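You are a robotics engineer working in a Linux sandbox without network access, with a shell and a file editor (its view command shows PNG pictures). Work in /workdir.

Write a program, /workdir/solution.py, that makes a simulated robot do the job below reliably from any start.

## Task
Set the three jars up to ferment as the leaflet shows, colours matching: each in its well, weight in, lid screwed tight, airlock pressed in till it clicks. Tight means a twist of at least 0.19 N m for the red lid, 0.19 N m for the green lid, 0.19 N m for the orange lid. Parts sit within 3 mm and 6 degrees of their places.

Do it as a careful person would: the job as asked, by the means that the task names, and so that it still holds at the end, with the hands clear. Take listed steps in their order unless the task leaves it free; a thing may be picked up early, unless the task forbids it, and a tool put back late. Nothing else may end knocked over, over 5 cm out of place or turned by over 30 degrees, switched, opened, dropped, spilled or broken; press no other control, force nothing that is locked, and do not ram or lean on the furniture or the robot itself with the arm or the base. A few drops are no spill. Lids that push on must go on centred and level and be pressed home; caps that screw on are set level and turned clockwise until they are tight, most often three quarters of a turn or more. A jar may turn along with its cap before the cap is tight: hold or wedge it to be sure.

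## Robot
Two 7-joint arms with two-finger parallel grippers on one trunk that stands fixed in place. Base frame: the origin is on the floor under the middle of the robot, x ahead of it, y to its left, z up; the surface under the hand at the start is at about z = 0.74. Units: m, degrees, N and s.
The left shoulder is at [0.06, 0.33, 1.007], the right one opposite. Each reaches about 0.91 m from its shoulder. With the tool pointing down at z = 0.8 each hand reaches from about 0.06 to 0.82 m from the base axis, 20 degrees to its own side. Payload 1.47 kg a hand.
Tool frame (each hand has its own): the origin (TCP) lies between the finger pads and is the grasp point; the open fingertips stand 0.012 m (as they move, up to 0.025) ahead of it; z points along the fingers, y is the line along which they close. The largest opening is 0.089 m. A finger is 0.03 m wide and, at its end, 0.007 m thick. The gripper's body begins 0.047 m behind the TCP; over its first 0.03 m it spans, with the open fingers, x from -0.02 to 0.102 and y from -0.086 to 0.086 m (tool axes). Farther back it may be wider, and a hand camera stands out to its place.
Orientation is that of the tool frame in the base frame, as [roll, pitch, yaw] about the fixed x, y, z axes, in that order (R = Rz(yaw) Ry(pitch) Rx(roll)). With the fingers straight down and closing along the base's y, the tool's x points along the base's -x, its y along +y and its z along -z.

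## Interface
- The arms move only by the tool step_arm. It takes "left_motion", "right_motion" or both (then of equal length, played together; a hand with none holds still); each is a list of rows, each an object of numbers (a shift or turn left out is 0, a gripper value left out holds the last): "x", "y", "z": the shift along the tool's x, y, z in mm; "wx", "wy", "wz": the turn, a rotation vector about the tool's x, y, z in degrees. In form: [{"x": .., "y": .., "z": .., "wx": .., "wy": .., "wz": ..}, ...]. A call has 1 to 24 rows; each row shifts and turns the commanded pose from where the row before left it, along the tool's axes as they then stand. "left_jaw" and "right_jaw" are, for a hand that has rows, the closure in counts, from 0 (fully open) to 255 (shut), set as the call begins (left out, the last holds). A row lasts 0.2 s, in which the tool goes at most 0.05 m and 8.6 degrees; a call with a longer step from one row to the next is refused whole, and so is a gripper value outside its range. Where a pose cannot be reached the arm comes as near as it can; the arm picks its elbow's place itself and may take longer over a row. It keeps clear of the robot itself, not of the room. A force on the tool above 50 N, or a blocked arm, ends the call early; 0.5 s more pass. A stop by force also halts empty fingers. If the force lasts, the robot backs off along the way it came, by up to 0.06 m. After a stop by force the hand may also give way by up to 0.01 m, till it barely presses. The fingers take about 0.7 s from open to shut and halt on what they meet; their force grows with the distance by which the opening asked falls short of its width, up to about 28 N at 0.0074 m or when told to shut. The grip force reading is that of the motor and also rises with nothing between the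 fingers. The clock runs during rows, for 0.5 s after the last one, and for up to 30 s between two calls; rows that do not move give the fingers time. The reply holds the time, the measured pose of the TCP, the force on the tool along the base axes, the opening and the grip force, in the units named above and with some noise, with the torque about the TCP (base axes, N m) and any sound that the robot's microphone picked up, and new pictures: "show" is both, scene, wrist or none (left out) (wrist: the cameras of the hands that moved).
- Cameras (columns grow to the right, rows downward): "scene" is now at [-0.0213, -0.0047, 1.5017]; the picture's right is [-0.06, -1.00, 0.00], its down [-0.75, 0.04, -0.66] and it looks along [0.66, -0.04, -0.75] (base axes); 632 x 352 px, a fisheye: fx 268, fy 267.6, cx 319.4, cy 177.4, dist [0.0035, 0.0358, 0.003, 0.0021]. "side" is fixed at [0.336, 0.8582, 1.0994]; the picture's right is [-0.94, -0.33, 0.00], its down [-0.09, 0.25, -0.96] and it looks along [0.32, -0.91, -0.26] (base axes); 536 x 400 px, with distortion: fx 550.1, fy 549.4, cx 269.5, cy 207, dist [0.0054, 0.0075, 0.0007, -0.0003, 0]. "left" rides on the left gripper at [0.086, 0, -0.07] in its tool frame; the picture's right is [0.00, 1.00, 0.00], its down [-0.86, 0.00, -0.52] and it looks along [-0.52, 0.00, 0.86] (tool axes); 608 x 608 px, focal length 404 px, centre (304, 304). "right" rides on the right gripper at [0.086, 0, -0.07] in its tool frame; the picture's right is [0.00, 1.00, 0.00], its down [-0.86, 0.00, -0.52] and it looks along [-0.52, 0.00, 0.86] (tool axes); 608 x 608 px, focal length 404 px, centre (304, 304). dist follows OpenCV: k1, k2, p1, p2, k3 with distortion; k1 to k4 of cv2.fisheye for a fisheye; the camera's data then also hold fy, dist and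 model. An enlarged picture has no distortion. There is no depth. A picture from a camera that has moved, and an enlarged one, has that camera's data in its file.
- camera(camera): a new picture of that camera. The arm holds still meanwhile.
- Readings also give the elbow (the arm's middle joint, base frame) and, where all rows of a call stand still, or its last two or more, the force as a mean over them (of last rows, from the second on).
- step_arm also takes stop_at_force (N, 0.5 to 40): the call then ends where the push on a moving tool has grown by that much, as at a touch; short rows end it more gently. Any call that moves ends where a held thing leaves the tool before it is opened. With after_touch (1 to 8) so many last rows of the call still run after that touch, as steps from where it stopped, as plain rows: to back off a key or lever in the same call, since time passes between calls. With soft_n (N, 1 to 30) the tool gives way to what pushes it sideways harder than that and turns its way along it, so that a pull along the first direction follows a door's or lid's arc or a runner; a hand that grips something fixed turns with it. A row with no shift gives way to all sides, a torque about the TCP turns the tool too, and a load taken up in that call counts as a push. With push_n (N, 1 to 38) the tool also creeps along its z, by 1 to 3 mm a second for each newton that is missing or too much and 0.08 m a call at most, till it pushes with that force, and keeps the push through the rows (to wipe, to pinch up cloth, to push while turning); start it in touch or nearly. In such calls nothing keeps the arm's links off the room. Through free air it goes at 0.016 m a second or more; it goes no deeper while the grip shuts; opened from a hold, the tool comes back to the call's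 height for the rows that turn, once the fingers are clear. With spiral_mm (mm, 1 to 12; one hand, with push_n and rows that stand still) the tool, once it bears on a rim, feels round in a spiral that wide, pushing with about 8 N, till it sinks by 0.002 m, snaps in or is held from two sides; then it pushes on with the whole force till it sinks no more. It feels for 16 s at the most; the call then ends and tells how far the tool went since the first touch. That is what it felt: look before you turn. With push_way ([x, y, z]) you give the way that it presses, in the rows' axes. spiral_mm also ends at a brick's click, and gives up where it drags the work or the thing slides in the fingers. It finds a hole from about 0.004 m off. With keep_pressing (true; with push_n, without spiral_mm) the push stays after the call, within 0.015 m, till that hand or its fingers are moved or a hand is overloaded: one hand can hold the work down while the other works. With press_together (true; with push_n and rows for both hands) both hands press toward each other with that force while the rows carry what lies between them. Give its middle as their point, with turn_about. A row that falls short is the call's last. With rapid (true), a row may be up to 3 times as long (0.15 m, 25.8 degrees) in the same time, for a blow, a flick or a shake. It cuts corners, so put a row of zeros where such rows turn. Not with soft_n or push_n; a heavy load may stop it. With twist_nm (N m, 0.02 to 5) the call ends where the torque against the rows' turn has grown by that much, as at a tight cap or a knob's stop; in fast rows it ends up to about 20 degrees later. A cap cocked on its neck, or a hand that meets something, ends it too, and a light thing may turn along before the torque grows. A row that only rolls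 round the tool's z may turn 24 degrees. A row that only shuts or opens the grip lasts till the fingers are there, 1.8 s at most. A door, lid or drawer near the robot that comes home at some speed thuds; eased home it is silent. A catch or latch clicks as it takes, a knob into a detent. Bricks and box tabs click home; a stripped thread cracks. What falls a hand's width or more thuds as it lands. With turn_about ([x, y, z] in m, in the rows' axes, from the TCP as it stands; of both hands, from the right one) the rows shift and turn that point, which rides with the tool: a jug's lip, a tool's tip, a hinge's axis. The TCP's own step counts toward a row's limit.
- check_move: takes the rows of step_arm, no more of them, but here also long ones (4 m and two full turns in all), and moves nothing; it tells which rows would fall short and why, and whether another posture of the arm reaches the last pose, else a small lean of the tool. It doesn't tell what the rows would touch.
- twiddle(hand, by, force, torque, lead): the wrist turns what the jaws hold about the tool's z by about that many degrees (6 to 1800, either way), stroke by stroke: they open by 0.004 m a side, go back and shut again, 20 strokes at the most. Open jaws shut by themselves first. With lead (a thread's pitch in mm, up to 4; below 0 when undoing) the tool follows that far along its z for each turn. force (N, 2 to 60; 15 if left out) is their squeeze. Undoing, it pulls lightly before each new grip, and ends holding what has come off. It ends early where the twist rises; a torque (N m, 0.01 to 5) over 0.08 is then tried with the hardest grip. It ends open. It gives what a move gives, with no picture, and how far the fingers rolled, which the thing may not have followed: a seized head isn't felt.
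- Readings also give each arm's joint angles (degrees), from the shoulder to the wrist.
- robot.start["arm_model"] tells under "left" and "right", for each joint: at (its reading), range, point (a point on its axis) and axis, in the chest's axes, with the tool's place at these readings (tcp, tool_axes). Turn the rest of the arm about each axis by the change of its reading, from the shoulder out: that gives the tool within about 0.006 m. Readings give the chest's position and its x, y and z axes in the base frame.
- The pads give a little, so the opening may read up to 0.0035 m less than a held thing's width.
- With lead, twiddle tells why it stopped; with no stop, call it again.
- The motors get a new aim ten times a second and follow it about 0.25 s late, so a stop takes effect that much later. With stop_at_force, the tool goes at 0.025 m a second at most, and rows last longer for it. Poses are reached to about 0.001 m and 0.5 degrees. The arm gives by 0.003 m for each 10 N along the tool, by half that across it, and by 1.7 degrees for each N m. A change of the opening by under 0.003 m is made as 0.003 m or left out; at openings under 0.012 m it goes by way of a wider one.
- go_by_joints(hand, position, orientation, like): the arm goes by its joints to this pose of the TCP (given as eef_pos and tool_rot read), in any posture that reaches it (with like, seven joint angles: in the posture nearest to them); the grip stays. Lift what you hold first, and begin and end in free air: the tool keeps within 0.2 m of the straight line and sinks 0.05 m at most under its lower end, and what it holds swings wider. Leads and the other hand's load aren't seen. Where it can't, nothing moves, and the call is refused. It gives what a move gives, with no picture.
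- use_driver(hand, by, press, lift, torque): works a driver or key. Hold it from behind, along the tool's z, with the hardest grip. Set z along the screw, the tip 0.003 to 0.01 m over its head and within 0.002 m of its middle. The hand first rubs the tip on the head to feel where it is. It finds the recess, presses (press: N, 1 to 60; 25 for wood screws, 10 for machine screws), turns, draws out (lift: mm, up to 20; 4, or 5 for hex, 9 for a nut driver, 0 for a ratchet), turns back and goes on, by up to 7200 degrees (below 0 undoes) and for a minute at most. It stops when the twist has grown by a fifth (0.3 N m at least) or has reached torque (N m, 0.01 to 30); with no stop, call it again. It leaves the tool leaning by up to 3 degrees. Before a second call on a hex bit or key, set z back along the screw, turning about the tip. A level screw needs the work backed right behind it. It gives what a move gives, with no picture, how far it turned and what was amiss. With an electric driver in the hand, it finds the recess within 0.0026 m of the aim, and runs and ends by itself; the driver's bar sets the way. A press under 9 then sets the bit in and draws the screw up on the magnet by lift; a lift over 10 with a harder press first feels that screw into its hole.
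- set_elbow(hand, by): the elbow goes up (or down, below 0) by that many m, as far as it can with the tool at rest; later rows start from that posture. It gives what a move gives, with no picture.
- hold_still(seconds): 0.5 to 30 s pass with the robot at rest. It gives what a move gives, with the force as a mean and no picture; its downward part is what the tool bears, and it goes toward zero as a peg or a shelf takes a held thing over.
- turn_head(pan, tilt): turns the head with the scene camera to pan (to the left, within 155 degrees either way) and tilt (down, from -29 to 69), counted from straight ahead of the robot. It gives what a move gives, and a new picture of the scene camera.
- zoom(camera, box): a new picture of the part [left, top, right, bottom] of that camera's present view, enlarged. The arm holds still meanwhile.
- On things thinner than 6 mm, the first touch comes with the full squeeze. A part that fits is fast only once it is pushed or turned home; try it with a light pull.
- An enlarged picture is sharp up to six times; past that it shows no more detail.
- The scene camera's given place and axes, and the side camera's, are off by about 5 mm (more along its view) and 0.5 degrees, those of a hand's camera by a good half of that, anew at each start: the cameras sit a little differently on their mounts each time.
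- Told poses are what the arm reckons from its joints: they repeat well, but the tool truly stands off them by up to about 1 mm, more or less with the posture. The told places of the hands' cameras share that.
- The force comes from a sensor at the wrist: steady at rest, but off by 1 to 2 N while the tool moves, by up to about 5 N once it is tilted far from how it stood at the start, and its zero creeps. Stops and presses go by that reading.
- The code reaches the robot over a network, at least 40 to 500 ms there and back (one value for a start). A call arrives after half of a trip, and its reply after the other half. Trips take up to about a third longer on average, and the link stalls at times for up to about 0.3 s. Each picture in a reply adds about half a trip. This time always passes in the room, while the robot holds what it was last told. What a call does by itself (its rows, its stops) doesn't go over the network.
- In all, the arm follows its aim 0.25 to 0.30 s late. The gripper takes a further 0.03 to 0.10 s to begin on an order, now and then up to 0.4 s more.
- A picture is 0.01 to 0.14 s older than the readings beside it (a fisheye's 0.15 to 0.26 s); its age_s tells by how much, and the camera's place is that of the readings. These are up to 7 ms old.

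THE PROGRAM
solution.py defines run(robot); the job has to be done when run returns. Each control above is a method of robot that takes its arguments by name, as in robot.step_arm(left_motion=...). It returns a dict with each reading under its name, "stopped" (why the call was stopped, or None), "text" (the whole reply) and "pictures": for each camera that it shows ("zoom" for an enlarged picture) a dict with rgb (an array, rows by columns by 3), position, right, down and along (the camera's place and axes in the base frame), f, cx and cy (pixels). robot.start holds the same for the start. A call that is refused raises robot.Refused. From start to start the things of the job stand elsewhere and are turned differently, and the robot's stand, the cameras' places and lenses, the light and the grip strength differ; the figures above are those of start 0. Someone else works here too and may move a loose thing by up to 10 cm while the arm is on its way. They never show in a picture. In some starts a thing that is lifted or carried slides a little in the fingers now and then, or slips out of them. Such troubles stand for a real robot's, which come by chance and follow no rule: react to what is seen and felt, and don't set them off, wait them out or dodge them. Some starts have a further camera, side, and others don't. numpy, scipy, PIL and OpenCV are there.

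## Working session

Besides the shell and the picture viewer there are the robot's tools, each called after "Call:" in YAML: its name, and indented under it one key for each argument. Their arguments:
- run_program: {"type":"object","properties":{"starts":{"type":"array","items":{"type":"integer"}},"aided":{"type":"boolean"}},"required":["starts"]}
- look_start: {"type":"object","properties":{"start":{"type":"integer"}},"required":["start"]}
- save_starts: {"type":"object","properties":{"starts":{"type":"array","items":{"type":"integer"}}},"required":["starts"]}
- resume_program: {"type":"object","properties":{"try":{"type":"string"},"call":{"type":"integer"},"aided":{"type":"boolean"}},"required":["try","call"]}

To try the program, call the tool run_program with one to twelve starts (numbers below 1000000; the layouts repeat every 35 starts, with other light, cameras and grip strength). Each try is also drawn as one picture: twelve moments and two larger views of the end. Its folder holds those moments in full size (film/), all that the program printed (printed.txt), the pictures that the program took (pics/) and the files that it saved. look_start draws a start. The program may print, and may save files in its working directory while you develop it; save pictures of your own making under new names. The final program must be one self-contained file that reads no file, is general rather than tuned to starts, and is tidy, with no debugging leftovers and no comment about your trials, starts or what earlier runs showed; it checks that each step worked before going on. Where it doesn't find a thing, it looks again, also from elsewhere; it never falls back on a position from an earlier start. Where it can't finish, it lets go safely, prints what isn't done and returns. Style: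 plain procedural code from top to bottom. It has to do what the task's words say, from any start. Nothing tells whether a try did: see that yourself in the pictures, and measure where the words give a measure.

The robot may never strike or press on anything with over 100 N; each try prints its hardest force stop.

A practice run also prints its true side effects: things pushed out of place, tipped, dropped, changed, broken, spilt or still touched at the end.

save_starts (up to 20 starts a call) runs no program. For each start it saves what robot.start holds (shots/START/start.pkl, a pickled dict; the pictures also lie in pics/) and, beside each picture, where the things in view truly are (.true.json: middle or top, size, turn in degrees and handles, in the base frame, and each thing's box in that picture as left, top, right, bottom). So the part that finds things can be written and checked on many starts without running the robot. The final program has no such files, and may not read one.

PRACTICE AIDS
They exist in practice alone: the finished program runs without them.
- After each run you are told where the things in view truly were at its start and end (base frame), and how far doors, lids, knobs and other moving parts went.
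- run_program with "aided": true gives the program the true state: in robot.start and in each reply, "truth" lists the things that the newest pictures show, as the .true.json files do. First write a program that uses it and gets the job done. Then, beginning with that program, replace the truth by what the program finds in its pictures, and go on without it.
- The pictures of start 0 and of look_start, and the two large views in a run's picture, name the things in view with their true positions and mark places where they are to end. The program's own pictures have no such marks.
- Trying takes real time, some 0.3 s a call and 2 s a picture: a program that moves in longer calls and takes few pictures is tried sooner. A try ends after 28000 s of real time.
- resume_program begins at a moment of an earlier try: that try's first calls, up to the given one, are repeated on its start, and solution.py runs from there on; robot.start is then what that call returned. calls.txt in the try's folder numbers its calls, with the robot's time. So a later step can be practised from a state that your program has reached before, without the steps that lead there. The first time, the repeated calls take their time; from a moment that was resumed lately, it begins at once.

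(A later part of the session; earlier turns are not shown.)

Call:
run_program:
  starts: [0,5,9,10,16,17]
  aided: true

```text
start 0: the program ran to its end; ended at 414 s after 217 calls; force stops 0; side effects: none; picture: runs/015_start0/film.png
truly, at the start (base frame, m): jar board middle [0.707, -0.058, 0.754], turned -89.0 degrees; beet jar middle [0.832, 0.262, 0.794], turned -63.0 degrees; glass weight middle [0.442, 0.254, 0.751], turned -113.0 degrees; bean jar middle [0.73, 0.337, 0.794], turned -79.0 degrees; glass weight middle [0.607, 0.23, 0.751], turned -97.0 degrees; carrot jar middle [0.687, 0.216, 0.794], turned -112.0 degrees; glass weight middle [0.607, 0.058, 0.751], turned -79.0 degrees; red lid middle [0.565, -0.458, 0.75], turned -86.0 degrees; red airlock middle [0.758, -0.377, 0.793], turned -107.0 degrees; green lid middle [0.577, -0.336, 0.75], turned -72.0 degrees; green airlock middle [0.737, -0.443, 0.793], turned -107.0 degrees; orange lid middle [0.564, -0.219, 0.75], turned -87.0 degrees; orange airlock middle [0.779, -0.31, 0.793], turned -107.0 degrees; airlock stand middle [0.758, -0.377, 0.754], turned -107.0 degrees
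truly, at the end (base frame, m): jar board middle [0.707, -0.058, 0.754], turned -89.0 degrees; beet jar middle [0.706, 0.047, 0.802], turned -101.0 degrees; glass weight middle [0.708, -0.06, 0.829], turned -150.0 degrees; bean jar middle [0.707, -0.059, 0.802], turned -80.0 degrees; glass weight middle [0.706, 0.047, 0.829], turned -107.0 degrees; carrot jar middle [0.709, -0.164, 0.802], turned -144.0 degrees; glass weight middle [0.707, -0.161, 0.829], turned 105.0 degrees; red lid middle [0.565, -0.458, 0.75], turned -86.0 degrees; red airlock middle [0.758, -0.377, 0.793], turned -107.0 degrees; green lid middle [0.577, -0.336, 0.75], turned -72.0 degrees; green airlock middle [0.737, -0.443, 0.793], turned -107.0 degrees; orange lid middle [0.564, -0.219, 0.75], turned -87.0 degrees; orange airlock middle [0.779, -0.31, 0.793], turned -107.0 degrees
The green jar: it is no longer there.
The red jar: it slipped out of the fingers.
The orange weight: the fingers met something.
The orange weight: the fingers met something.
The orange weight: the fingers met something.
The orange weight: the fingers met something.
The orange weight: the fingers met something.
The orange weight: the fingers met something.
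The orange weight: the fingers met something.
Stopping: the orange weight could not be placed.
Not done: the orange weight is not in its jar; the red lid is not screwed tight; the green lid is not screwed tight; the orange lid is not screwed tight; the red airlock is not pressed in; the green airlock is not pressed in; the orange airlock is not pressed in.
calls 217 t 414.2 real 401 cpu 26

start 5: the program ran to its end; ended at 360 s after 219 calls; force stops 0; side effects: none; picture: runs/015_start5/film.png
truly, at the start (base frame, m): jar board middle [0.685, -0.05, 0.754], turned -90.0 degrees; beet jar middle [0.866, 0.218, 0.794], turned -49.0 degrees; glass weight middle [0.617, 0.293, 0.751], turned -126.0 degrees; bean jar middle [0.714, 0.328, 0.794], turned -86.0 degrees; glass weight middle [0.487, 0.106, 0.751], turned -115.0 degrees; carrot jar middle [0.676, 0.186, 0.794], turned -93.0 degrees; glass weight middle [0.562, 0.088, 0.751], turned -120.0 degrees; red lid middle [0.593, -0.463, 0.75], turned -108.0 degrees; red airlock middle [0.756, -0.336, 0.793], turned -90.0 degrees; green lid middle [0.539, -0.335, 0.75], turned -77.0 degrees; green airlock middle [0.757, -0.406, 0.793], turned -90.0 degrees; orange lid middle [0.667, -0.298, 0.75], turned -102.0 degrees; orange airlock middle [0.756, -0.266, 0.793], turned -90.0 degrees
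truly, at the end (base frame, m): jar board middle [0.685, -0.05, 0.754], turned -90.0 degrees; beet jar middle [0.685, 0.056, 0.802], turned -55.0 degrees; glass weight middle [0.685, 0.057, 0.829], turned -147.0 degrees; bean jar middle [0.686, -0.051, 0.802], turned -117.0 degrees; glass weight middle [0.685, -0.158, 0.829], turned -147.0 degrees; carrot jar middle [0.685, -0.156, 0.802], turned -117.0 degrees; glass weight middle [0.687, -0.052, 0.829], turned 165.0 degrees; red lid middle [0.593, -0.463, 0.75], turned -108.0 degrees; red airlock middle [0.756, -0.336, 0.793], turned -90.0 degrees; green lid middle [0.539, -0.335, 0.75], turned -77.0 degrees; green airlock middle [0.757, -0.406, 0.793], turned -90.0 degrees; orange lid middle [0.667, -0.298, 0.75], turned -102.0 degrees; orange airlock middle [0.756, -0.266, 0.793], turned -90.0 degrees
The green weight: it slipped out of the fingers.
The green weight: the fingers did not close on it.
The orange weight: the fingers met something.
The orange weight: the fingers met something.
The orange weight: the fingers met something.
The orange weight: the fingers met something.
The orange weight: the fingers met something.
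The orange weight: the fingers met something.
The orange weight: the fingers met something.
Stopping: the orange weight could not be placed.
Not done: the orange weight is not in its jar; the red lid is not screwed tight; the green lid is not screwed tight; the orange lid is not screwed tight; the red airlock is not pressed in; the green airlock is not pressed in; the orange airlock is not pressed in.
calls 219 t 360.2 real 358 cpu 31

start 9: the program ran to its end; ended at 950 s after 546 calls; force stops 0; side effects: none; picture: runs/015_start9/film.png
truly, at the start (base frame, m): jar board middle [0.726, -0.051, 0.754], turned -91.0 degrees; beet jar middle [0.804, 0.31, 0.794], turned -80.0 degrees; glass weight middle [0.525, 0.325, 0.751], turned -93.0 degrees; bean jar middle [0.646, 0.392, 0.794], turned -123.0 degrees; glass weight middle [0.562, 0.233, 0.751], turned -91.0 degrees; carrot jar middle [0.751, 0.215, 0.794], turned -96.0 degrees; glass weight middle [0.488, 0.037, 0.751], turned -85.0 degrees; red lid middle [0.439, -0.377, 0.75], turned -111.0 degrees; red airlock middle [0.738, -0.363, 0.793], turned -89.0 degrees; green lid middle [0.616, -0.345, 0.75], turned -101.0 degrees; green airlock middle [0.74, -0.433, 0.793], turned -89.0 degrees; orange lid middle [0.537, -0.226, 0.75], turned -87.0 degrees; orange airlock middle [0.736, -0.293, 0.793], turned -89.0 degrees
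truly, at the end (base frame, m): jar board middle [0.727, -0.051, 0.754], turned -91.0 degrees; beet jar middle [0.729, 0.055, 0.802], turned -125.0 degrees; glass weight middle [0.729, 0.054, 0.829], turned -139.0 degrees; bean jar middle [0.727, -0.05, 0.802], turned -160.0 degrees; glass weight middle [0.727, -0.05, 0.829], turned -123.0 degrees; carrot jar middle [0.726, -0.155, 0.802], turned -108.0 degrees; glass weight middle [0.725, -0.156, 0.829], turned -123.0 degrees; red lid middle [0.729, 0.055, 0.854], turned -143.0 degrees; red airlock middle [0.729, 0.055, 0.89], turned 1.0 degrees; green lid middle [0.727, -0.05, 0.854], turned -80.0 degrees; green airlock middle [0.727, -0.05, 0.89], turned -51.0 degrees; orange lid middle [0.726, -0.155, 0.854], turned -133.0 degrees; orange airlock middle [0.726, -0.155, 0.89], turned -74.0 degrees
The orange jar: it is no longer there.
All three jars are set up.
calls 546 t 950.0 real 1155 cpu 56

start 10: the program ran to its end; ended at 1078 s after 635 calls; force stops 0; side effects: none; picture: runs/015_start10/film.png
truly, at the start (base frame, m): jar board middle [0.722, -0.059, 0.754], turned -90.0 degrees; beet jar middle [0.836, 0.237, 0.794], turned -53.0 degrees; glass weight middle [0.45, 0.264, 0.751], turned -59.0 degrees; bean jar middle [0.693, 0.292, 0.794], turned -72.0 degrees; glass weight middle [0.588, 0.252, 0.751], turned -100.0 degrees; carrot jar middle [0.707, 0.172, 0.794], turned -98.0 degrees; glass weight middle [0.542, 0.028, 0.751], turned -106.0 degrees; red lid middle [0.494, -0.393, 0.75], turned -122.0 degrees; red airlock middle [0.732, -0.362, 0.793], turned -69.0 degrees; green lid middle [0.615, -0.38, 0.75], turned -84.0 degrees; green airlock middle [0.757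, -0.427, 0.793], turned -69.0 degrees; orange lid middle [0.566, -0.134, 0.75], turned -57.0 degrees; orange airlock middle [0.708, -0.296, 0.793], turned -69.0 degrees; airlock stand middle [0.732, -0.362, 0.754], turned -69.0 degrees; leaflet middle [0.923, -0.184, 0.873], turned -95.0 degrees
truly, at the end (base frame, m): jar board middle [0.721, -0.062, 0.754], turned -90.0 degrees; beet jar middle [0.72, 0.043, 0.802], turned -83.0 degrees; glass weight middle [0.721, -0.061, 0.829], turned -123.0 degrees; bean jar middle [0.722, -0.062, 0.802], turned -140.0 degrees; glass weight middle [0.718, 0.043, 0.829], turned -126.0 degrees; carrot jar middle [0.721, -0.167, 0.802], turned -156.0 degrees; glass weight middle [0.722, -0.166, 0.829], turned 82.0 degrees; red lid middle [0.72, 0.043, 0.854], turned -104.0 degrees; red airlock middle [0.72, 0.043, 0.89], turned 3.0 degrees; green lid middle [0.722, -0.062, 0.854], turned -103.0 degrees; green airlock middle [0.722, -0.062, 0.89], turned -32.0 degrees; orange lid middle [0.721, -0.167, 0.854], turned -110.0 degrees; orange airlock middle [0.721, -0.167, 0.89], turned -70.0 degrees
The green jar: it does not go into its place.
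The red weight: it slipped out of the fingers.
The orange weight: it slipped out of the fingers.
The red lid: it slipped out of the fingers.
All three jars are set up.
calls 635 t 1078.2 real 1232 cpu 64

start 16: the program ran to its end; ended at 894 s after 558 calls; force stops 0; side effects: none; picture: runs/015_start16/film.png
truly, at the start (base frame, m): jar board middle [0.674, -0.042, 0.754], turned -88.0 degrees; beet jar middle [0.849, 0.224, 0.794], turned -111.0 degrees; glass weight middle [0.472, 0.246, 0.751], turned -58.0 degrees; bean jar middle [0.829, 0.336, 0.794], turned -79.0 degrees; glass weight middle [0.595, 0.276, 0.751], turned -109.0 degrees; carrot jar middle [0.728, 0.185, 0.794], turned -109.0 degrees; glass weight middle [0.528, 0.075, 0.751], turned -51.0 degrees; red lid middle [0.515, -0.373, 0.75], turned -80.0 degrees; red airlock middle [0.735, -0.364, 0.793], turned -75.0 degrees; green lid middle [0.514, -0.221, 0.75], turned -75.0 degrees; green airlock middle [0.752, -0.432, 0.793], turned -75.0 degrees; orange lid middle [0.618, -0.275, 0.75], turned -107.0 degrees; orange airlock middle [0.717, -0.296, 0.793], turned -75.0 degrees
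truly, at the end (base frame, m): jar board middle [0.675, -0.042, 0.754], turned -88.0 degrees; beet jar middle [0.669, 0.064, 0.802], turned -138.0 degrees; glass weight middle [0.676, -0.042, 0.829], turned -85.0 degrees; bean jar middle [0.675, -0.041, 0.802], turned -97.0 degrees; glass weight middle [0.668, 0.063, 0.829], turned -150.0 degrees; carrot jar middle [0.678, -0.146, 0.802], turned -144.0 degrees; glass weight middle [0.678, -0.146, 0.829], turned -89.0 degrees; red lid middle [0.669, 0.064, 0.854], turned -103.0 degrees; red airlock middle [0.669, 0.064, 0.89], turned 2.0 degrees; green lid middle [0.675, -0.041, 0.854], turned -109.0 degrees; green airlock middle [0.675, -0.041, 0.89], turned -36.0 degrees; orange lid middle [0.678, -0.146, 0.854], turned -171.0 degrees; orange airlock middle [0.678, -0.146, 0.89], turned -60.0 degrees
All three jars are set up.
calls 558 t 894.4 real 1106 cpu 51

start 17: the program ran to its end; ended at 995 s after 652 calls; force stops 0; side effects: none; picture: runs/015_start17/film.png
truly, at the start (base frame, m): jar board middle [0.727, -0.062, 0.754], turned -88.0 degrees; beet jar middle [0.709, 0.288, 0.794], turned -100.0 degrees; glass weight middle [0.475, 0.163, 0.751], turned -97.0 degrees; bean jar middle [0.769, 0.394, 0.794], turned -114.0 degrees; glass weight middle [0.613, 0.258, 0.751], turned -129.0 degrees; carrot jar middle [0.767, 0.166, 0.794], turned -84.0 degrees; glass weight middle [0.608, 0.151, 0.751], turned -123.0 degrees; red lid middle [0.487, -0.323, 0.75], turned -101.0 degrees; red airlock middle [0.732, -0.36, 0.793], turned -109.0 degrees; green lid middle [0.621, -0.377, 0.75], turned -75.0 degrees; green airlock middle [0.709, -0.426, 0.793], turned -109.0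 degrees; orange lid middle [0.583, -0.258, 0.75], turned -101.0 degrees; orange airlock middle [0.755, -0.294, 0.793], turned -109.0 degrees
truly, at the end (base frame, m): jar board middle [0.728, -0.062, 0.754], turned -88.0 degrees; beet jar middle [0.725, 0.044, 0.802], turned -143.0 degrees; glass weight middle [0.73, -0.167, 0.829], turned -136.0 degrees; bean jar middle [0.728, -0.061, 0.802], turned -166.0 degrees; glass weight middle [0.724, 0.044, 0.829], turned -158.0 degrees; carrot jar middle [0.731, -0.166, 0.802], turned -99.0 degrees; glass weight middle [0.729, -0.06, 0.829], turned -159.0 degrees; red lid middle [0.725, 0.044, 0.854], turned -128.0 degrees; red airlock middle [0.725, 0.044, 0.89], turned -124.0 degrees; green lid middle [0.728, -0.061, 0.854], turned 113.0 degrees; green airlock middle [0.728, -0.061, 0.89], turned -73.0 degrees; orange lid middle [0.731, -0.166, 0.854], turned -152.0 degrees; orange airlock middle [0.731, -0.166, 0.89], turned -122.0 degrees
The green lid: there is no way to carry it.
The orange airlock: it does not go into its place.
All three jars are set up.
calls 652 t 995.2 real 1189 cpu 64
```

```bash
cd /workdir; ls; ls dev; cat dev/p1_motion.py
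```

```text
__pycache__
dev
log.txt
pics
runs
shots
solution.py
start0
base.py
build.sh
cal.pkl
col2.py
colors.py
data.py
dims.py
e1.py
e2.py
e3.py
e4.py
e5.py
e6.py
e7.py
e8.py
e9.py
ed.py
final.py
h.sh
kin.py
lay.py
logger.py
m.png
mont.py
off.py
off2.py
p1_motion.py
p2_vision.py
p3_finding.py
p4_handling.py
p5_steps.py
pic.py
prof.py
short.py
slides.py
stats.py
t.py
t1.py
t10.py
t11.py
t12.py
t13.py
t14.py
t15.py
t16.py
t17.py
t2.py
t3.py
t4.py
t5.py
t6.py
t7.py
t8.py
t9.py
tail.py
v0.py
v1.py
woff.py
"""Sets three jars up to ferment: jars into their wells, then weights, lids and airlocks."""
import itertools
import math

import cv2
import numpy as np
from scipy.optimize import least_squares
from scipy.spatial.transform import Rotation

COLOURS = ("red", "green", "orange")
UP = np.array([0.0, 0.0, 1.0])

# The robot. A hand's attitude is its heading (where its camera side points) and its lean from
# straight down toward that heading, so the fingers always close along a level line.
SIDE = {"left": 1.0, "right": -1.0}
SHOULDER = {"left": np.array([0.06, 0.33, 1.007]), "right": np.array([0.06, -0.33, 1.007])}
OTHER = {"left": "right", "right": "left"}
TCP, CAMERA = np.zeros(3), np.array([0.086, 0.0, -0.07])
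FULL_GAP = 0.089

# Heights above the table and sizes of the parts, in m.
TABLE = 0.74
BOARD_TOP, WELL_FLOOR, WELL_PITCH = 0.028, 0.008, 0.105
JAR_HEIGHT, JAR_RADIUS, VEG_TOP = 0.108, 0.0315, 0.070
WEIGHT_HEIGHT, KNOB_WIDTH = 0.022, 0.014
LID_SKIRT, LID_HEIGHT, LID_RADIUS = 0.016, 0.020, 0.030
AIRLOCK_HEIGHT, AIRLOCK_FOOT = 0.083, 0.012
RIM = TABLE + WELL_FLOOR + JAR_HEIGHT

state = {}


class Trouble(Exception):
    """A step did not go as it should."""


def at(point, z):
    return np.array([point[0], point[1], z], float)


def apart(a, b):
    return math.hypot(a[0] - b[0], a[1] - b[1])


def way(degrees):
    return np.array([math.cos(math.radians(degrees)), math.sin(math.radians(degrees)), 0.0])


def wrap(degrees):
    return (degrees + 180.0) % 360.0 - 180.0


# ---------------------------------------------------------------------------------------- moving

def call(name, **given):
    try:
        reply = getattr(state["robot"], name)(**given)
    except state["robot"].Refused as refusal:
        raise Trouble(f"{name} was refused: {refusal}")
    if "left_eef_pos" in reply:
        state["reading"] = reply
    return reply


def reading(hand, name):
    return np.array(state["reading"][f"{hand}_{name}"], float)


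def measured(hand):
    return reading(hand, "eef_pos"), Rotation.from_euler("xyz", reading(hand, "tool_rot"), degrees=True).as_matrix()


def attitude(heading, lean):
    return Rotation.from_euler("xyz", [180.0, -lean, heading], degrees=True).as_matrix()


def righting_lean(axis):
    """The lean at which this direction of the tool frame points up."""
    return math.degrees(math.atan2(axis[0], -axis[2]))


def bearing(hand, point):
    """The heading that points from the shoulder to the point."""
    return math.degrees(math.atan2(point[1] - SHOULDER[hand][1], point[0] - SHOULDER[hand][0]))


def in_reach(hand, tcp, heading, lean, limit=0.630):
    """Whether the wrist stays this near the shoulder."""
    z = attitude(heading, lean)[:, 2]
    to_shoulder = SHOULDER[hand] - (tcp - 0.247 * z)
    along = to_shoulder @ z
    return math.hypot(along, np.linalg.norm(to_shoulder - along * z) - 0.076) <= limit


def way_in_reach(hand, *poses):
    """Whether the straight moves through these poses, each of x, y, z, heading and lean, stay in reach."""
    between = np.concatenate([np.linspace(first, second, 8)[1:] for first, second in zip(poses, poses[1:])])
    return all(in_reach(hand, pose[:3], pose[3], pose[4], 0.640) for pose in between)


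def least_lean(hand, tcp, off_heading=0.0, limit=0.630):
    for lean in range(60):
        if in_reach(hand, tcp, bearing(hand, tcp) + off_heading, lean, limit):
            return float(lean)
    raise Trouble("it is out of reach")


def fingertip(gap):
    """The middle between the fingertips in the tool frame: they advance as they close."""
    return np.array([0.0, 0.0, math.sqrt(0.055 ** 2 - (0.0355 - (FULL_GAP - gap) / 2) ** 2) - 0.030])


def place_of(hand, point=TCP):
    """Where a point of the tool frame is commanded to be."""
    aim = state[hand]
    return aim["position"] + aim["axes"] @ point


def follow_reading(hand, share):
    """Draws the record of the commanded pose toward the measured one."""
    aim = state[hand]
    position, axes = measured(hand)
    shift = position - aim["position"]
    turn = Rotation.from_matrix(axes @ aim["axes"].T).as_rotvec()
    aim["position"] = aim["position"] + shift * (1.0 if np.linalg.norm(shift) > 0.0016 else share)
    turn = turn * (1.0 if np.linalg.norm(turn) > 0.012 else share)
    aim["axes"] = Rotation.from_rotvec(turn).as_matrix() @ aim["axes"]


def move(hand, goal, heading=None, lean=None, point=TCP, step=0.04, turn=7.0, gap=None, free=True, **options):
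    """Takes a point of the tool frame straight to the goal. A free move has to arrive; any other may be stopped."""
    aim = state[hand]
    start, heading0, lean0 = place_of(hand, point), aim["heading"], aim["lean"]
    heading = heading0 if heading is None else heading
    lean = lean0 if lean is None else lean
    swing = math.hypot(heading - heading0, lean - lean0)
    length = np.linalg.norm(goal - start) + math.radians(swing) * np.linalg.norm(point)
    count = max(1, math.ceil(length / step), math.ceil(swing / turn))
    if gap is not None:
        options[f"{hand}_jaw"] = int(round(255 * (1 - gap / FULL_GAP)))

    def pose_at(share):
        h, l = heading0 + share * (heading - heading0), lean0 + share * (lean - lean0)
        axes = attitude(h, l)
        return {"position": start + share * (goal - start) - axes @ point, "axes": axes, "heading": h, "lean": l}

    for first in range(0, count, 24):
        last, rows = min(first + 24, count), []
        for k in range(first, last):
            pose = pose_at((k + 1) / count)
            shift = aim["axes"].T @ (pose["position"] - aim["position"]) * 1000
            roll = Rotation.from_matrix(aim["axes"].T @ pose["axes"]).as_rotvec(degrees=True)
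            rows.append(dict(zip(("x", "y", "z", "wx", "wy", "wz"), map(float, [*shift, *roll]))))
            aim = pose
        reply = call("step_arm", **{f"{hand}_motion": rows}, **options)
        position, axes = measured(hand)

        def miss(pose):
            off = Rotation.from_matrix(axes @ pose["axes"].T).magnitude()
            return np.linalg.norm(position - pose["position"]) + 0.1 * off

        short = miss(aim) > 0.008
        if reply["stopped"] or (short and free):
            aim = min((pose_at(s) for s in np.linspace(first / count, last / count, 200)), key=miss)
        state[hand] = aim
        if "now the measured one" in (reply["stopped"] or ""):
            follow_reading(hand, 1.0)
        elif free:
            follow_reading(hand, 0.2)
        if "left the tool" in (reply["stopped"] or ""):
            raise Trouble("it slipped out of the fingers")
        if free and (reply["stopped"] or short):
            raise Trouble(f"the {hand} arm did not get through: {reply['stopped'] or 'out of reach'}")
        if reply["stopped"]:
            break
    return reply


def lower(hand, z, point, force, step=0.005, **options):
    """Lowers a point of the tool to a height, or until it meets something; gives the height reached."""
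    move(hand, at(place_of(hand, point), z), point=point, step=step, free=False, stop_at_force=force, **options)
    return place_of(hand, point)[2]


def lift(hand, z, point=TCP, step=0.03, **options):
    return move(hand, at(place_of(hand, point), z), point=point, step=step, **options)


def set_gap(hand, gap, **options):
    """Sets the fingers and gives the opening that they reach."""
    jaw = {f"{hand}_motion": [{"z": 0.0}] * 3, f"{hand}_jaw": int(round(255 * (1 - gap / FULL_GAP)))}
    call("step_arm", **jaw, **options)
    return float(reading(hand, "finger_gap"))


def swing_to(hand, position, heading, lean):
    """Goes by the joints into the plain elbow-up posture."""
    like = [-SIDE[hand] * bearing(hand, position), 0.0, 0.0, 110.0, 0.0, 70.0, 0.0]
    reply = call("go_by_joints", hand=hand, position=[float(v) for v in position],
                 orientation=[180.0, -float(lean), float(heading)], like=like)
    state[hand] = {"position": np.array(position, float), "axes": attitude(heading, lean), "heading": heading, "lean": lean}
    follow_reading(hand, 0.0)
    if reply["stopped"]:
        raise Trouble(f"the {hand} arm did not get through: {reply['stopped']}")


def travel(hand, goal, heading, lean, height, point=TCP, **options):
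    """Up to a clear height, across, and down to the goal."""
    if place_of(hand, point)[2] < height - 0.003:
        lift(hand, height, point)
    move(hand, at(goal, max(height, goal[2])), heading, lean, point, **options)
    if goal[2] < height - 0.003:
        move(hand, goal, point=point)
```

```bash
cd /workdir; cat dev/p4_handling.py
```

```text
# -------------------------------------------------------------------------------------- handling

# How a part is taken, standing and fallen: the point of the tool that goes onto its axis, that
# point's height above its foot, its width there, and the opening on the way in.
STANDING = {
    "jar": (TCP, 0.078, 0.0625, FULL_GAP),
    "weight": (fingertip(KNOB_WIDTH), 0.0165, KNOB_WIDTH, 0.036),
    "lid": (fingertip(0.060) - [0.006, 0.0, 0.0], 0.0, 0.060, 0.080),
    "airlock": (TCP, 0.073, 0.0325, 0.055),
}
FALLEN = {
    "jar": (TCP, 0.060, 0.0625, FULL_GAP),
    "weight": (TCP, 0.010, 0.041, 0.062),
    "lid": (TCP, 0.012, 0.060, 0.080),
    "airlock": (TCP, 0.055, 0.028, 0.050),
}
# How the hand stands when it places a part: the TCP's height above the jar, the heading off the
# bearing, the least lean, and how much more lean than is needed will still do.
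PLACING = {"jar": (0.90, 0, 15, 30), "weight": (0.912, 0, 0, 3), "lid": (0.90, 45, 0, 15), "airlock": (0.965, 0, 20, 72)}
# Steps ahead and to the side by which a part feels for its seat.
FEELERS = ((0, 0), (1, 0), (-1, 0), (0, 1), (0, -1), (2, 0), (-2, 0), (1, 1), (-1, -1), (1, -1), (-1, 1))


def worker(thing):
    """The hand that places this part."""
    if thing["kind"] == "weight":
        return min(SIDE, key=lambda hand: apart(SHOULDER[hand], well_of(thing)))
    return "left" if thing["kind"] == "jar" else "right"


def needed_lean(thing):
    z, off_heading, least, _ = PLACING[thing["kind"]]
    return max(least, least_lean(worker(thing), at(well_of(thing), z), off_heading, 0.638))


def obstacles(but):
    """Upright cylinders that hold everything but this thing, as rows of x, y, radius and top."""
    first, centre, last = (state["wells"][colour]["foot"] for colour in COLOURS)
    along = (last - first) / np.linalg.norm(last - first)
    board = [centre + s * along + t * np.cross(along, UP) for s in np.linspace(-0.14, 0.14, 8) for t in (-0.025, 0.025)]
    discs = state["fixtures"] + [(x, y, 0.04, z) for x, y, z in board]
    for thing in known(but):
        for radius, height in rings(thing):
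            x, y, z = thing["foot"] + height * thing["axis"]
            discs.append((x, y, radius, z + radius * math.hypot(*thing["axis"][:2])))
    return np.array(discs)


def fingers(gap):
    """Points on the fingers, in the tool frame."""
    levels = ((fingertip(gap)[2], 0.007), (0.0, 0.015), (-0.025, 0.03))
    return np.array([(x, side * (gap / 2 + out), z) for z, thickness in levels for x in (-0.015, 0.015)
                     for side in (-1, 1) for out in (0.0, thickness)])


def whole_hand(gap):
    """Points on the fingers, the gripper's body, its camera and the wrist, in the tool frame."""
    body = itertools.product((-0.02, 0.02), np.linspace(-0.086, 0.086, 9), (-0.047, -0.077))
    camera = itertools.product(np.linspace(0.04, 0.102, 4), (-0.025, 0.0, 0.025), (-0.047, -0.09))
    wrist = itertools.product((-0.05, 0.0), (-0.05, 0.0, 0.05), np.linspace(-0.11, -0.29, 7))
    return np.concatenate([fingers(gap), [*body, *camera, *wrist]])


def clearance(points, discs):
    beside = np.linalg.norm(points[:, None, :2] - discs[:, :2], axis=2) - discs[:, 2]
    return np.maximum(beside, points[:, None, 2] - discs[:, 3]).min()


def best_grip(thing):
    """The grip with room around it that is fit to place the part, or else to put it down better; None if there is none."""
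    standing = thing["axis"][2] > 0.7
    point, height, width, opening = (STANDING if standing else FALLEN)[thing["kind"]]
    lowest, need, hover = hull(thing)[:, 2].min(), needed_lean(thing), ceiling()
    discs = obstacles(thing)
    discs = discs[discs[:, 3] > lowest + 0.003]
    toward = math.degrees(math.atan2(thing["axis"][1], thing["axis"][0]))
    leans = need + np.arange(0, 36, 5) if standing else np.arange(-20, 31, 10)
    grips = []
    for hand, turn, lean in itertools.product(SIDE, range(0, 360, 15), leans):
        off_heading = wrap(toward + turn - bearing(hand, middle(thing)))
        heading = bearing(hand, middle(thing)) + off_heading
        axes = attitude(heading, lean)
        tcp = thing["foot"] + height * thing["axis"] - axes @ point
        tcp[2] = max(tcp[2], lowest + 0.003 - (fingers(width) @ axes[2]).min())
        askew = abs(thing["axis"] @ axes[:, 1])
        if abs(off_heading) > 155 or askew > 0.15 or not in_reach(hand, at(tcp, hover), heading, lean, 0.638):
            continue
        spare = righting_lean(thing["axis"] @ axes) - need
        direct = hand == worker(thing) and -4 < spare <= PLACING[thing["kind"]][3] and (standing or thing["kind"] == "airlock")
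        cost = 100 * (not direct) + abs(off_heading) / 10 + abs(spare) / 3 + 50 * askew + 60 * (spare + need < -20)
        cost += 5000 * max(0.0, 0.02 - clearance(tcp + whole_hand(opening) @ axes.T, discs))
        cost += 30 * sum(other == hand and abs(wrap(before - heading)) < 20 for other, before in thing["tried"])
        grips.append({"hand": hand, "tcp": tcp, "heading": heading, "lean": float(lean), "width": width, "opening": opening,
                      "direct": direct, "cost": cost})
    return min(grips, key=lambda grip: grip["cost"], default=None)


def taker(thing):
    grip = best_grip(thing)
    return grip["hand"] if grip else min(SIDE, key=lambda hand: apart(SHOULDER[hand], thing["foot"]))


def pick(thing, grip):
    """Closes the hand on the thing, after a last look from just above it."""
    hand, above = grip["hand"], min(ceiling(), hull(thing)[:, 2].max() + 0.04)
    thing["tried"].append((hand, grip["heading"]))
    go_over(hand, at(grip["tcp"], ceiling()), grip["heading"], grip["lean"], gap=grip["opening"])
    if lower(hand, above, TCP, 6, step=0.01) > above + 0.003:
        raise Trouble("something is in the hand's way")
    picture = photograph(hand)
    pose = refind(picture, thing, 0.012)
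    if pose["score"] < 0.3:
        raise Trouble("it is no longer there")
    pose = levelled(picture, pose, thing["foot"][2]) if pose["support"] > LIKELY else thing
    tcp = grip["tcp"] + pose["foot"] - thing["foot"]
    thing["foot"] = pose["foot"]
    move(hand, at(tcp, above))
    if lower(hand, tcp[2], TCP, 6) > tcp[2] + 0.003:
        raise Trouble("the fingers met something")
    if abs(set_gap(hand, 0.0) - grip["width"]) > 0.005:
        thing["missed"].append(middle(thing))
        raise Trouble("the fingers did not close on it")
    position, axes = measured(hand)
    axis = thing["axis"] @ axes * [1, 0, 1]
    thing.update(grip=grip, tried=[], merit=LIKELY)
    thing["held"] = (thing["foot"] - position) @ axes * [1, 0, 1], axis / np.linalg.norm(axis)
    state["held"] = thing


def as_held(hand, thing):
    """The held thing in the base frame."""
    position, axes = measured(hand)
    return dict(thing, foot=position + axes @ thing["held"][0], axis=axes @ thing["held"][1])


def still_held(hand, thing):
    return reading(hand, "finger_gap") > thing["grip"]["width"] - 0.007


def inspect(hand, thing):
    """Looks whether the held thing has slid. Gives its foot in the tool frame and the lean that makes it upright."""
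    picture = photograph(hand)
    if not still_held(hand, thing):
        raise Trouble("it slipped out of the fingers")
    position, axes = measured(hand)
    expected, found = as_held(hand, thing), []
    slides = [0 * UP] + [length * direction for length in np.arange(0.003, 0.019, 0.003) for direction in (-UP, axes[:, 2])]
    for slide, turns in itertools.product(slides, ([], [axes[:, 1]])):
        pose = fit([picture], dict(expected, foot=expected["foot"] + slide), turns, (8, 4, 2))
        shift = middle(pose) - middle(expected)
        slid = np.linalg.norm(shift) > 0.002
        if np.linalg.norm(shift - slide) < 0.004:
            found.append((pose["support"] - 0.04 * slid - 0.06 * len(turns) * (not slid), slid, pose))
    merit, slid, pose = max(found, key=lambda entry: entry[0], default=(0.0, False, None))
    if merit > (LIKELY if slid else thing["merit"] - 0.05):
        thing.update(held=((pose["foot"] - position) @ axes, pose["axis"] @ axes), merit=merit)
    return thing["held"][0], righting_lean(thing["held"][1])


def load_points(thing):
    """Points on the hand and on the thing that it holds, in the tool's axes and counted from the thing's foot."""
    foot, axis = thing["held"]
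    return np.concatenate([whole_hand(thing["grip"]["width"]) - foot, hull(dict(thing, foot=np.zeros(3), axis=axis))])


def carry(hand, thing, goal, heading, lean):
    """Takes the held thing's foot over the goal, low over the table and round what stands on it."""
    foot, aim = thing["held"][0], state[hand]
    start, discs = place_of(hand, foot), obstacles(thing)
    attitudes = np.linspace((aim["heading"], aim["lean"]), (heading, lean), 4)
    offsets = np.concatenate([load_points(thing) @ attitude(*angles).T for angles in attitudes])
    low = TABLE + 0.05 - offsets[:, 2].min()
    needed = discs[:, 3] + 0.01 + 0.1 * rings(thing)[-1][1] * (thing["kind"] == "jar") - offsets[:, None, 2]
    point, disc = np.nonzero(needed > low)
    spots, radii, needed = discs[disc, :2] - offsets[point, :2], discs[disc, 2] + 0.015, needed[point, disc]

    def safe_height(here, there):
        line = (there - here)[:2]
        share = np.clip((spots - here[:2]) @ line / (line @ line + 1e-9), 0.0, 1.0)
        return needed[np.linalg.norm(spots - here[:2] - share[:, None] * line, axis=1) < radii].max(initial=low)

    routes = []
    for via in [goal, *(np.array([x, y, 0.0]) for x in np.arange(0.46, 0.81, 0.035) for y in np.arange(-0.49, 0.5, 0.035))]:
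        first = safe_height(start, via)
        second = max(first, safe_height(via, goal))
        cost = apart(start, via) * (1 + 25 * (first - low)) + apart(via, goal) * (1.05 + 25 * (second - low))
        routes.append((cost, via, first, second))
    for _, via, first, second in sorted(routes, key=lambda route: route[0]):
        stops = [[*at(place, z) - attitude(heading, lean) @ foot, heading, lean] for place, z in ((via, first), (via, second), (goal, second))]
        if way_in_reach(hand, [*at(start, first) - aim["axes"] @ foot, aim["heading"], aim["lean"]], *stops):
            break
    else:
        raise Trouble("there is no way to carry it")
    lift(hand, max(first, start[2]), foot, step=0.01)
    foot, _ = inspect(hand, thing)
    travel(hand, at(via, first), heading, lean, first, foot, step=0.03)
    if via is not goal:
        travel(hand, at(goal, second), heading, lean, second, foot, step=0.03)


def release(hand, gap):
    """Opens the fingers and takes the hand up and clear."""
    thing, state["held"] = state["held"], None
    if thing:
        thing.update(as_held(hand, thing))
    set_gap(hand, gap)
    lift(hand, max(ceiling(), place_of(hand)[2]), step=0.02)


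def put_down(hand, thing):
    """Puts the held thing on a free spot that its worker reaches, as nearly upright as the hand can turn it."""
    foot, lean = thing["held"][0], righting_lean(thing["held"][1])
    turnable = lean > -20 and thing["kind"] != "airlock"
    lean = min(lean, 75.0) if turnable else thing["grip"]["lean"]
    off_heading = 0.0 if abs(righting_lean(thing["held"][1])) < 45 else -80.0 * SIDE[hand]
    discs, points, here, spots = obstacles(thing), load_points(thing), place_of(hand, foot), []
    for x, y in itertools.product(np.arange(0.46, 0.63, 0.02), np.arange(-0.4, 0.41, 0.02)):
        heading = bearing(hand, (x, y)) + off_heading
        offsets = points @ attitude(heading, lean).T
        spot, hover = np.array([x, y, TABLE - offsets[:, 2].min()]), np.array([x, y, ceiling()])
        if in_reach(hand, hover, heading, lean, 0.62) and in_reach(worker(thing), hover, bearing(worker(thing), spot), 0.0, 0.62):
            spots.append((min(clearance(spot + offsets, discs[discs[:, 3] > TABLE]), 0.05) - 0.03 * apart(spot, here), spot, heading))
    if not spots:
        raise Trouble("there is no free spot for it")
    _, spot, heading = max(spots, key=lambda entry: entry[0])
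    carry(hand, thing, spot, heading, lean)
    lower(hand, spot[2] - 0.004, thing["held"][0], 3)
    release(hand, thing["grip"]["opening"])


def fetch(thing, there=False):
    """Gets the thing into its worker's hand, by way of the table where it needs a new grip. There: it was just seen."""
    for _ in range(4):
        if not there:
            find(thing)
        grip, there = best_grip(thing), False
        if not grip:
            raise Trouble("it is out of reach")
        pick(thing, grip)
        if grip["direct"]:
            return grip["hand"]
        put_down(grip["hand"], thing)
    raise Trouble("there is no good grip on it")


def seat(hand, thing, place, above, home, spacing, force=3.0):
    """Brings the held thing over its place and lowers it till its foot is home, feeling round where it stops too high."""
    heading, least = bearing(hand, place) + PLACING[thing["kind"]][1], needed_lean(thing)
    carry(hand, thing, place, heading, max(righting_lean(thing["held"][1]), least))
    for number, (ahead, aside) in enumerate(FEELERS):
        if number in (0, 1, 5):
            foot, lean = inspect(hand, thing)
        spot = place + spacing * (ahead * way(heading) + aside * way(heading + 90))
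        move(hand, at(spot, max(above, place_of(hand, foot)[2])), lean=max(lean, least - 3), point=foot)
        reached = lower(hand, home[0], foot, force, step=0.003)
        if reached < home[1]:
            return foot
        lift(hand, max(above, reached + 0.005), foot, step=0.01)
    raise Trouble("it does not go into its place")


def recover():
    """Puts down what the working hand still holds, and takes the hand clear."""
    hand, thing = state["hand"], state["held"]
    if thing and set_gap(hand, 0.0) and still_held(hand, thing):
        try:
            put_down(hand, thing)
        except Trouble as trouble:
            print(f"It could not be put on a free spot: {trouble}.")
    thing = state["held"]
    if thing and still_held(hand, thing):
        lower(hand, TABLE, thing["held"][0], 3)
    elif thing:
        thing.update(foot=at(place_of(hand), TABLE), axis=UP)
        state["held"] = None
    release(hand, min(FULL_GAP, float(reading(hand, "finger_gap")) + 0.006))
```

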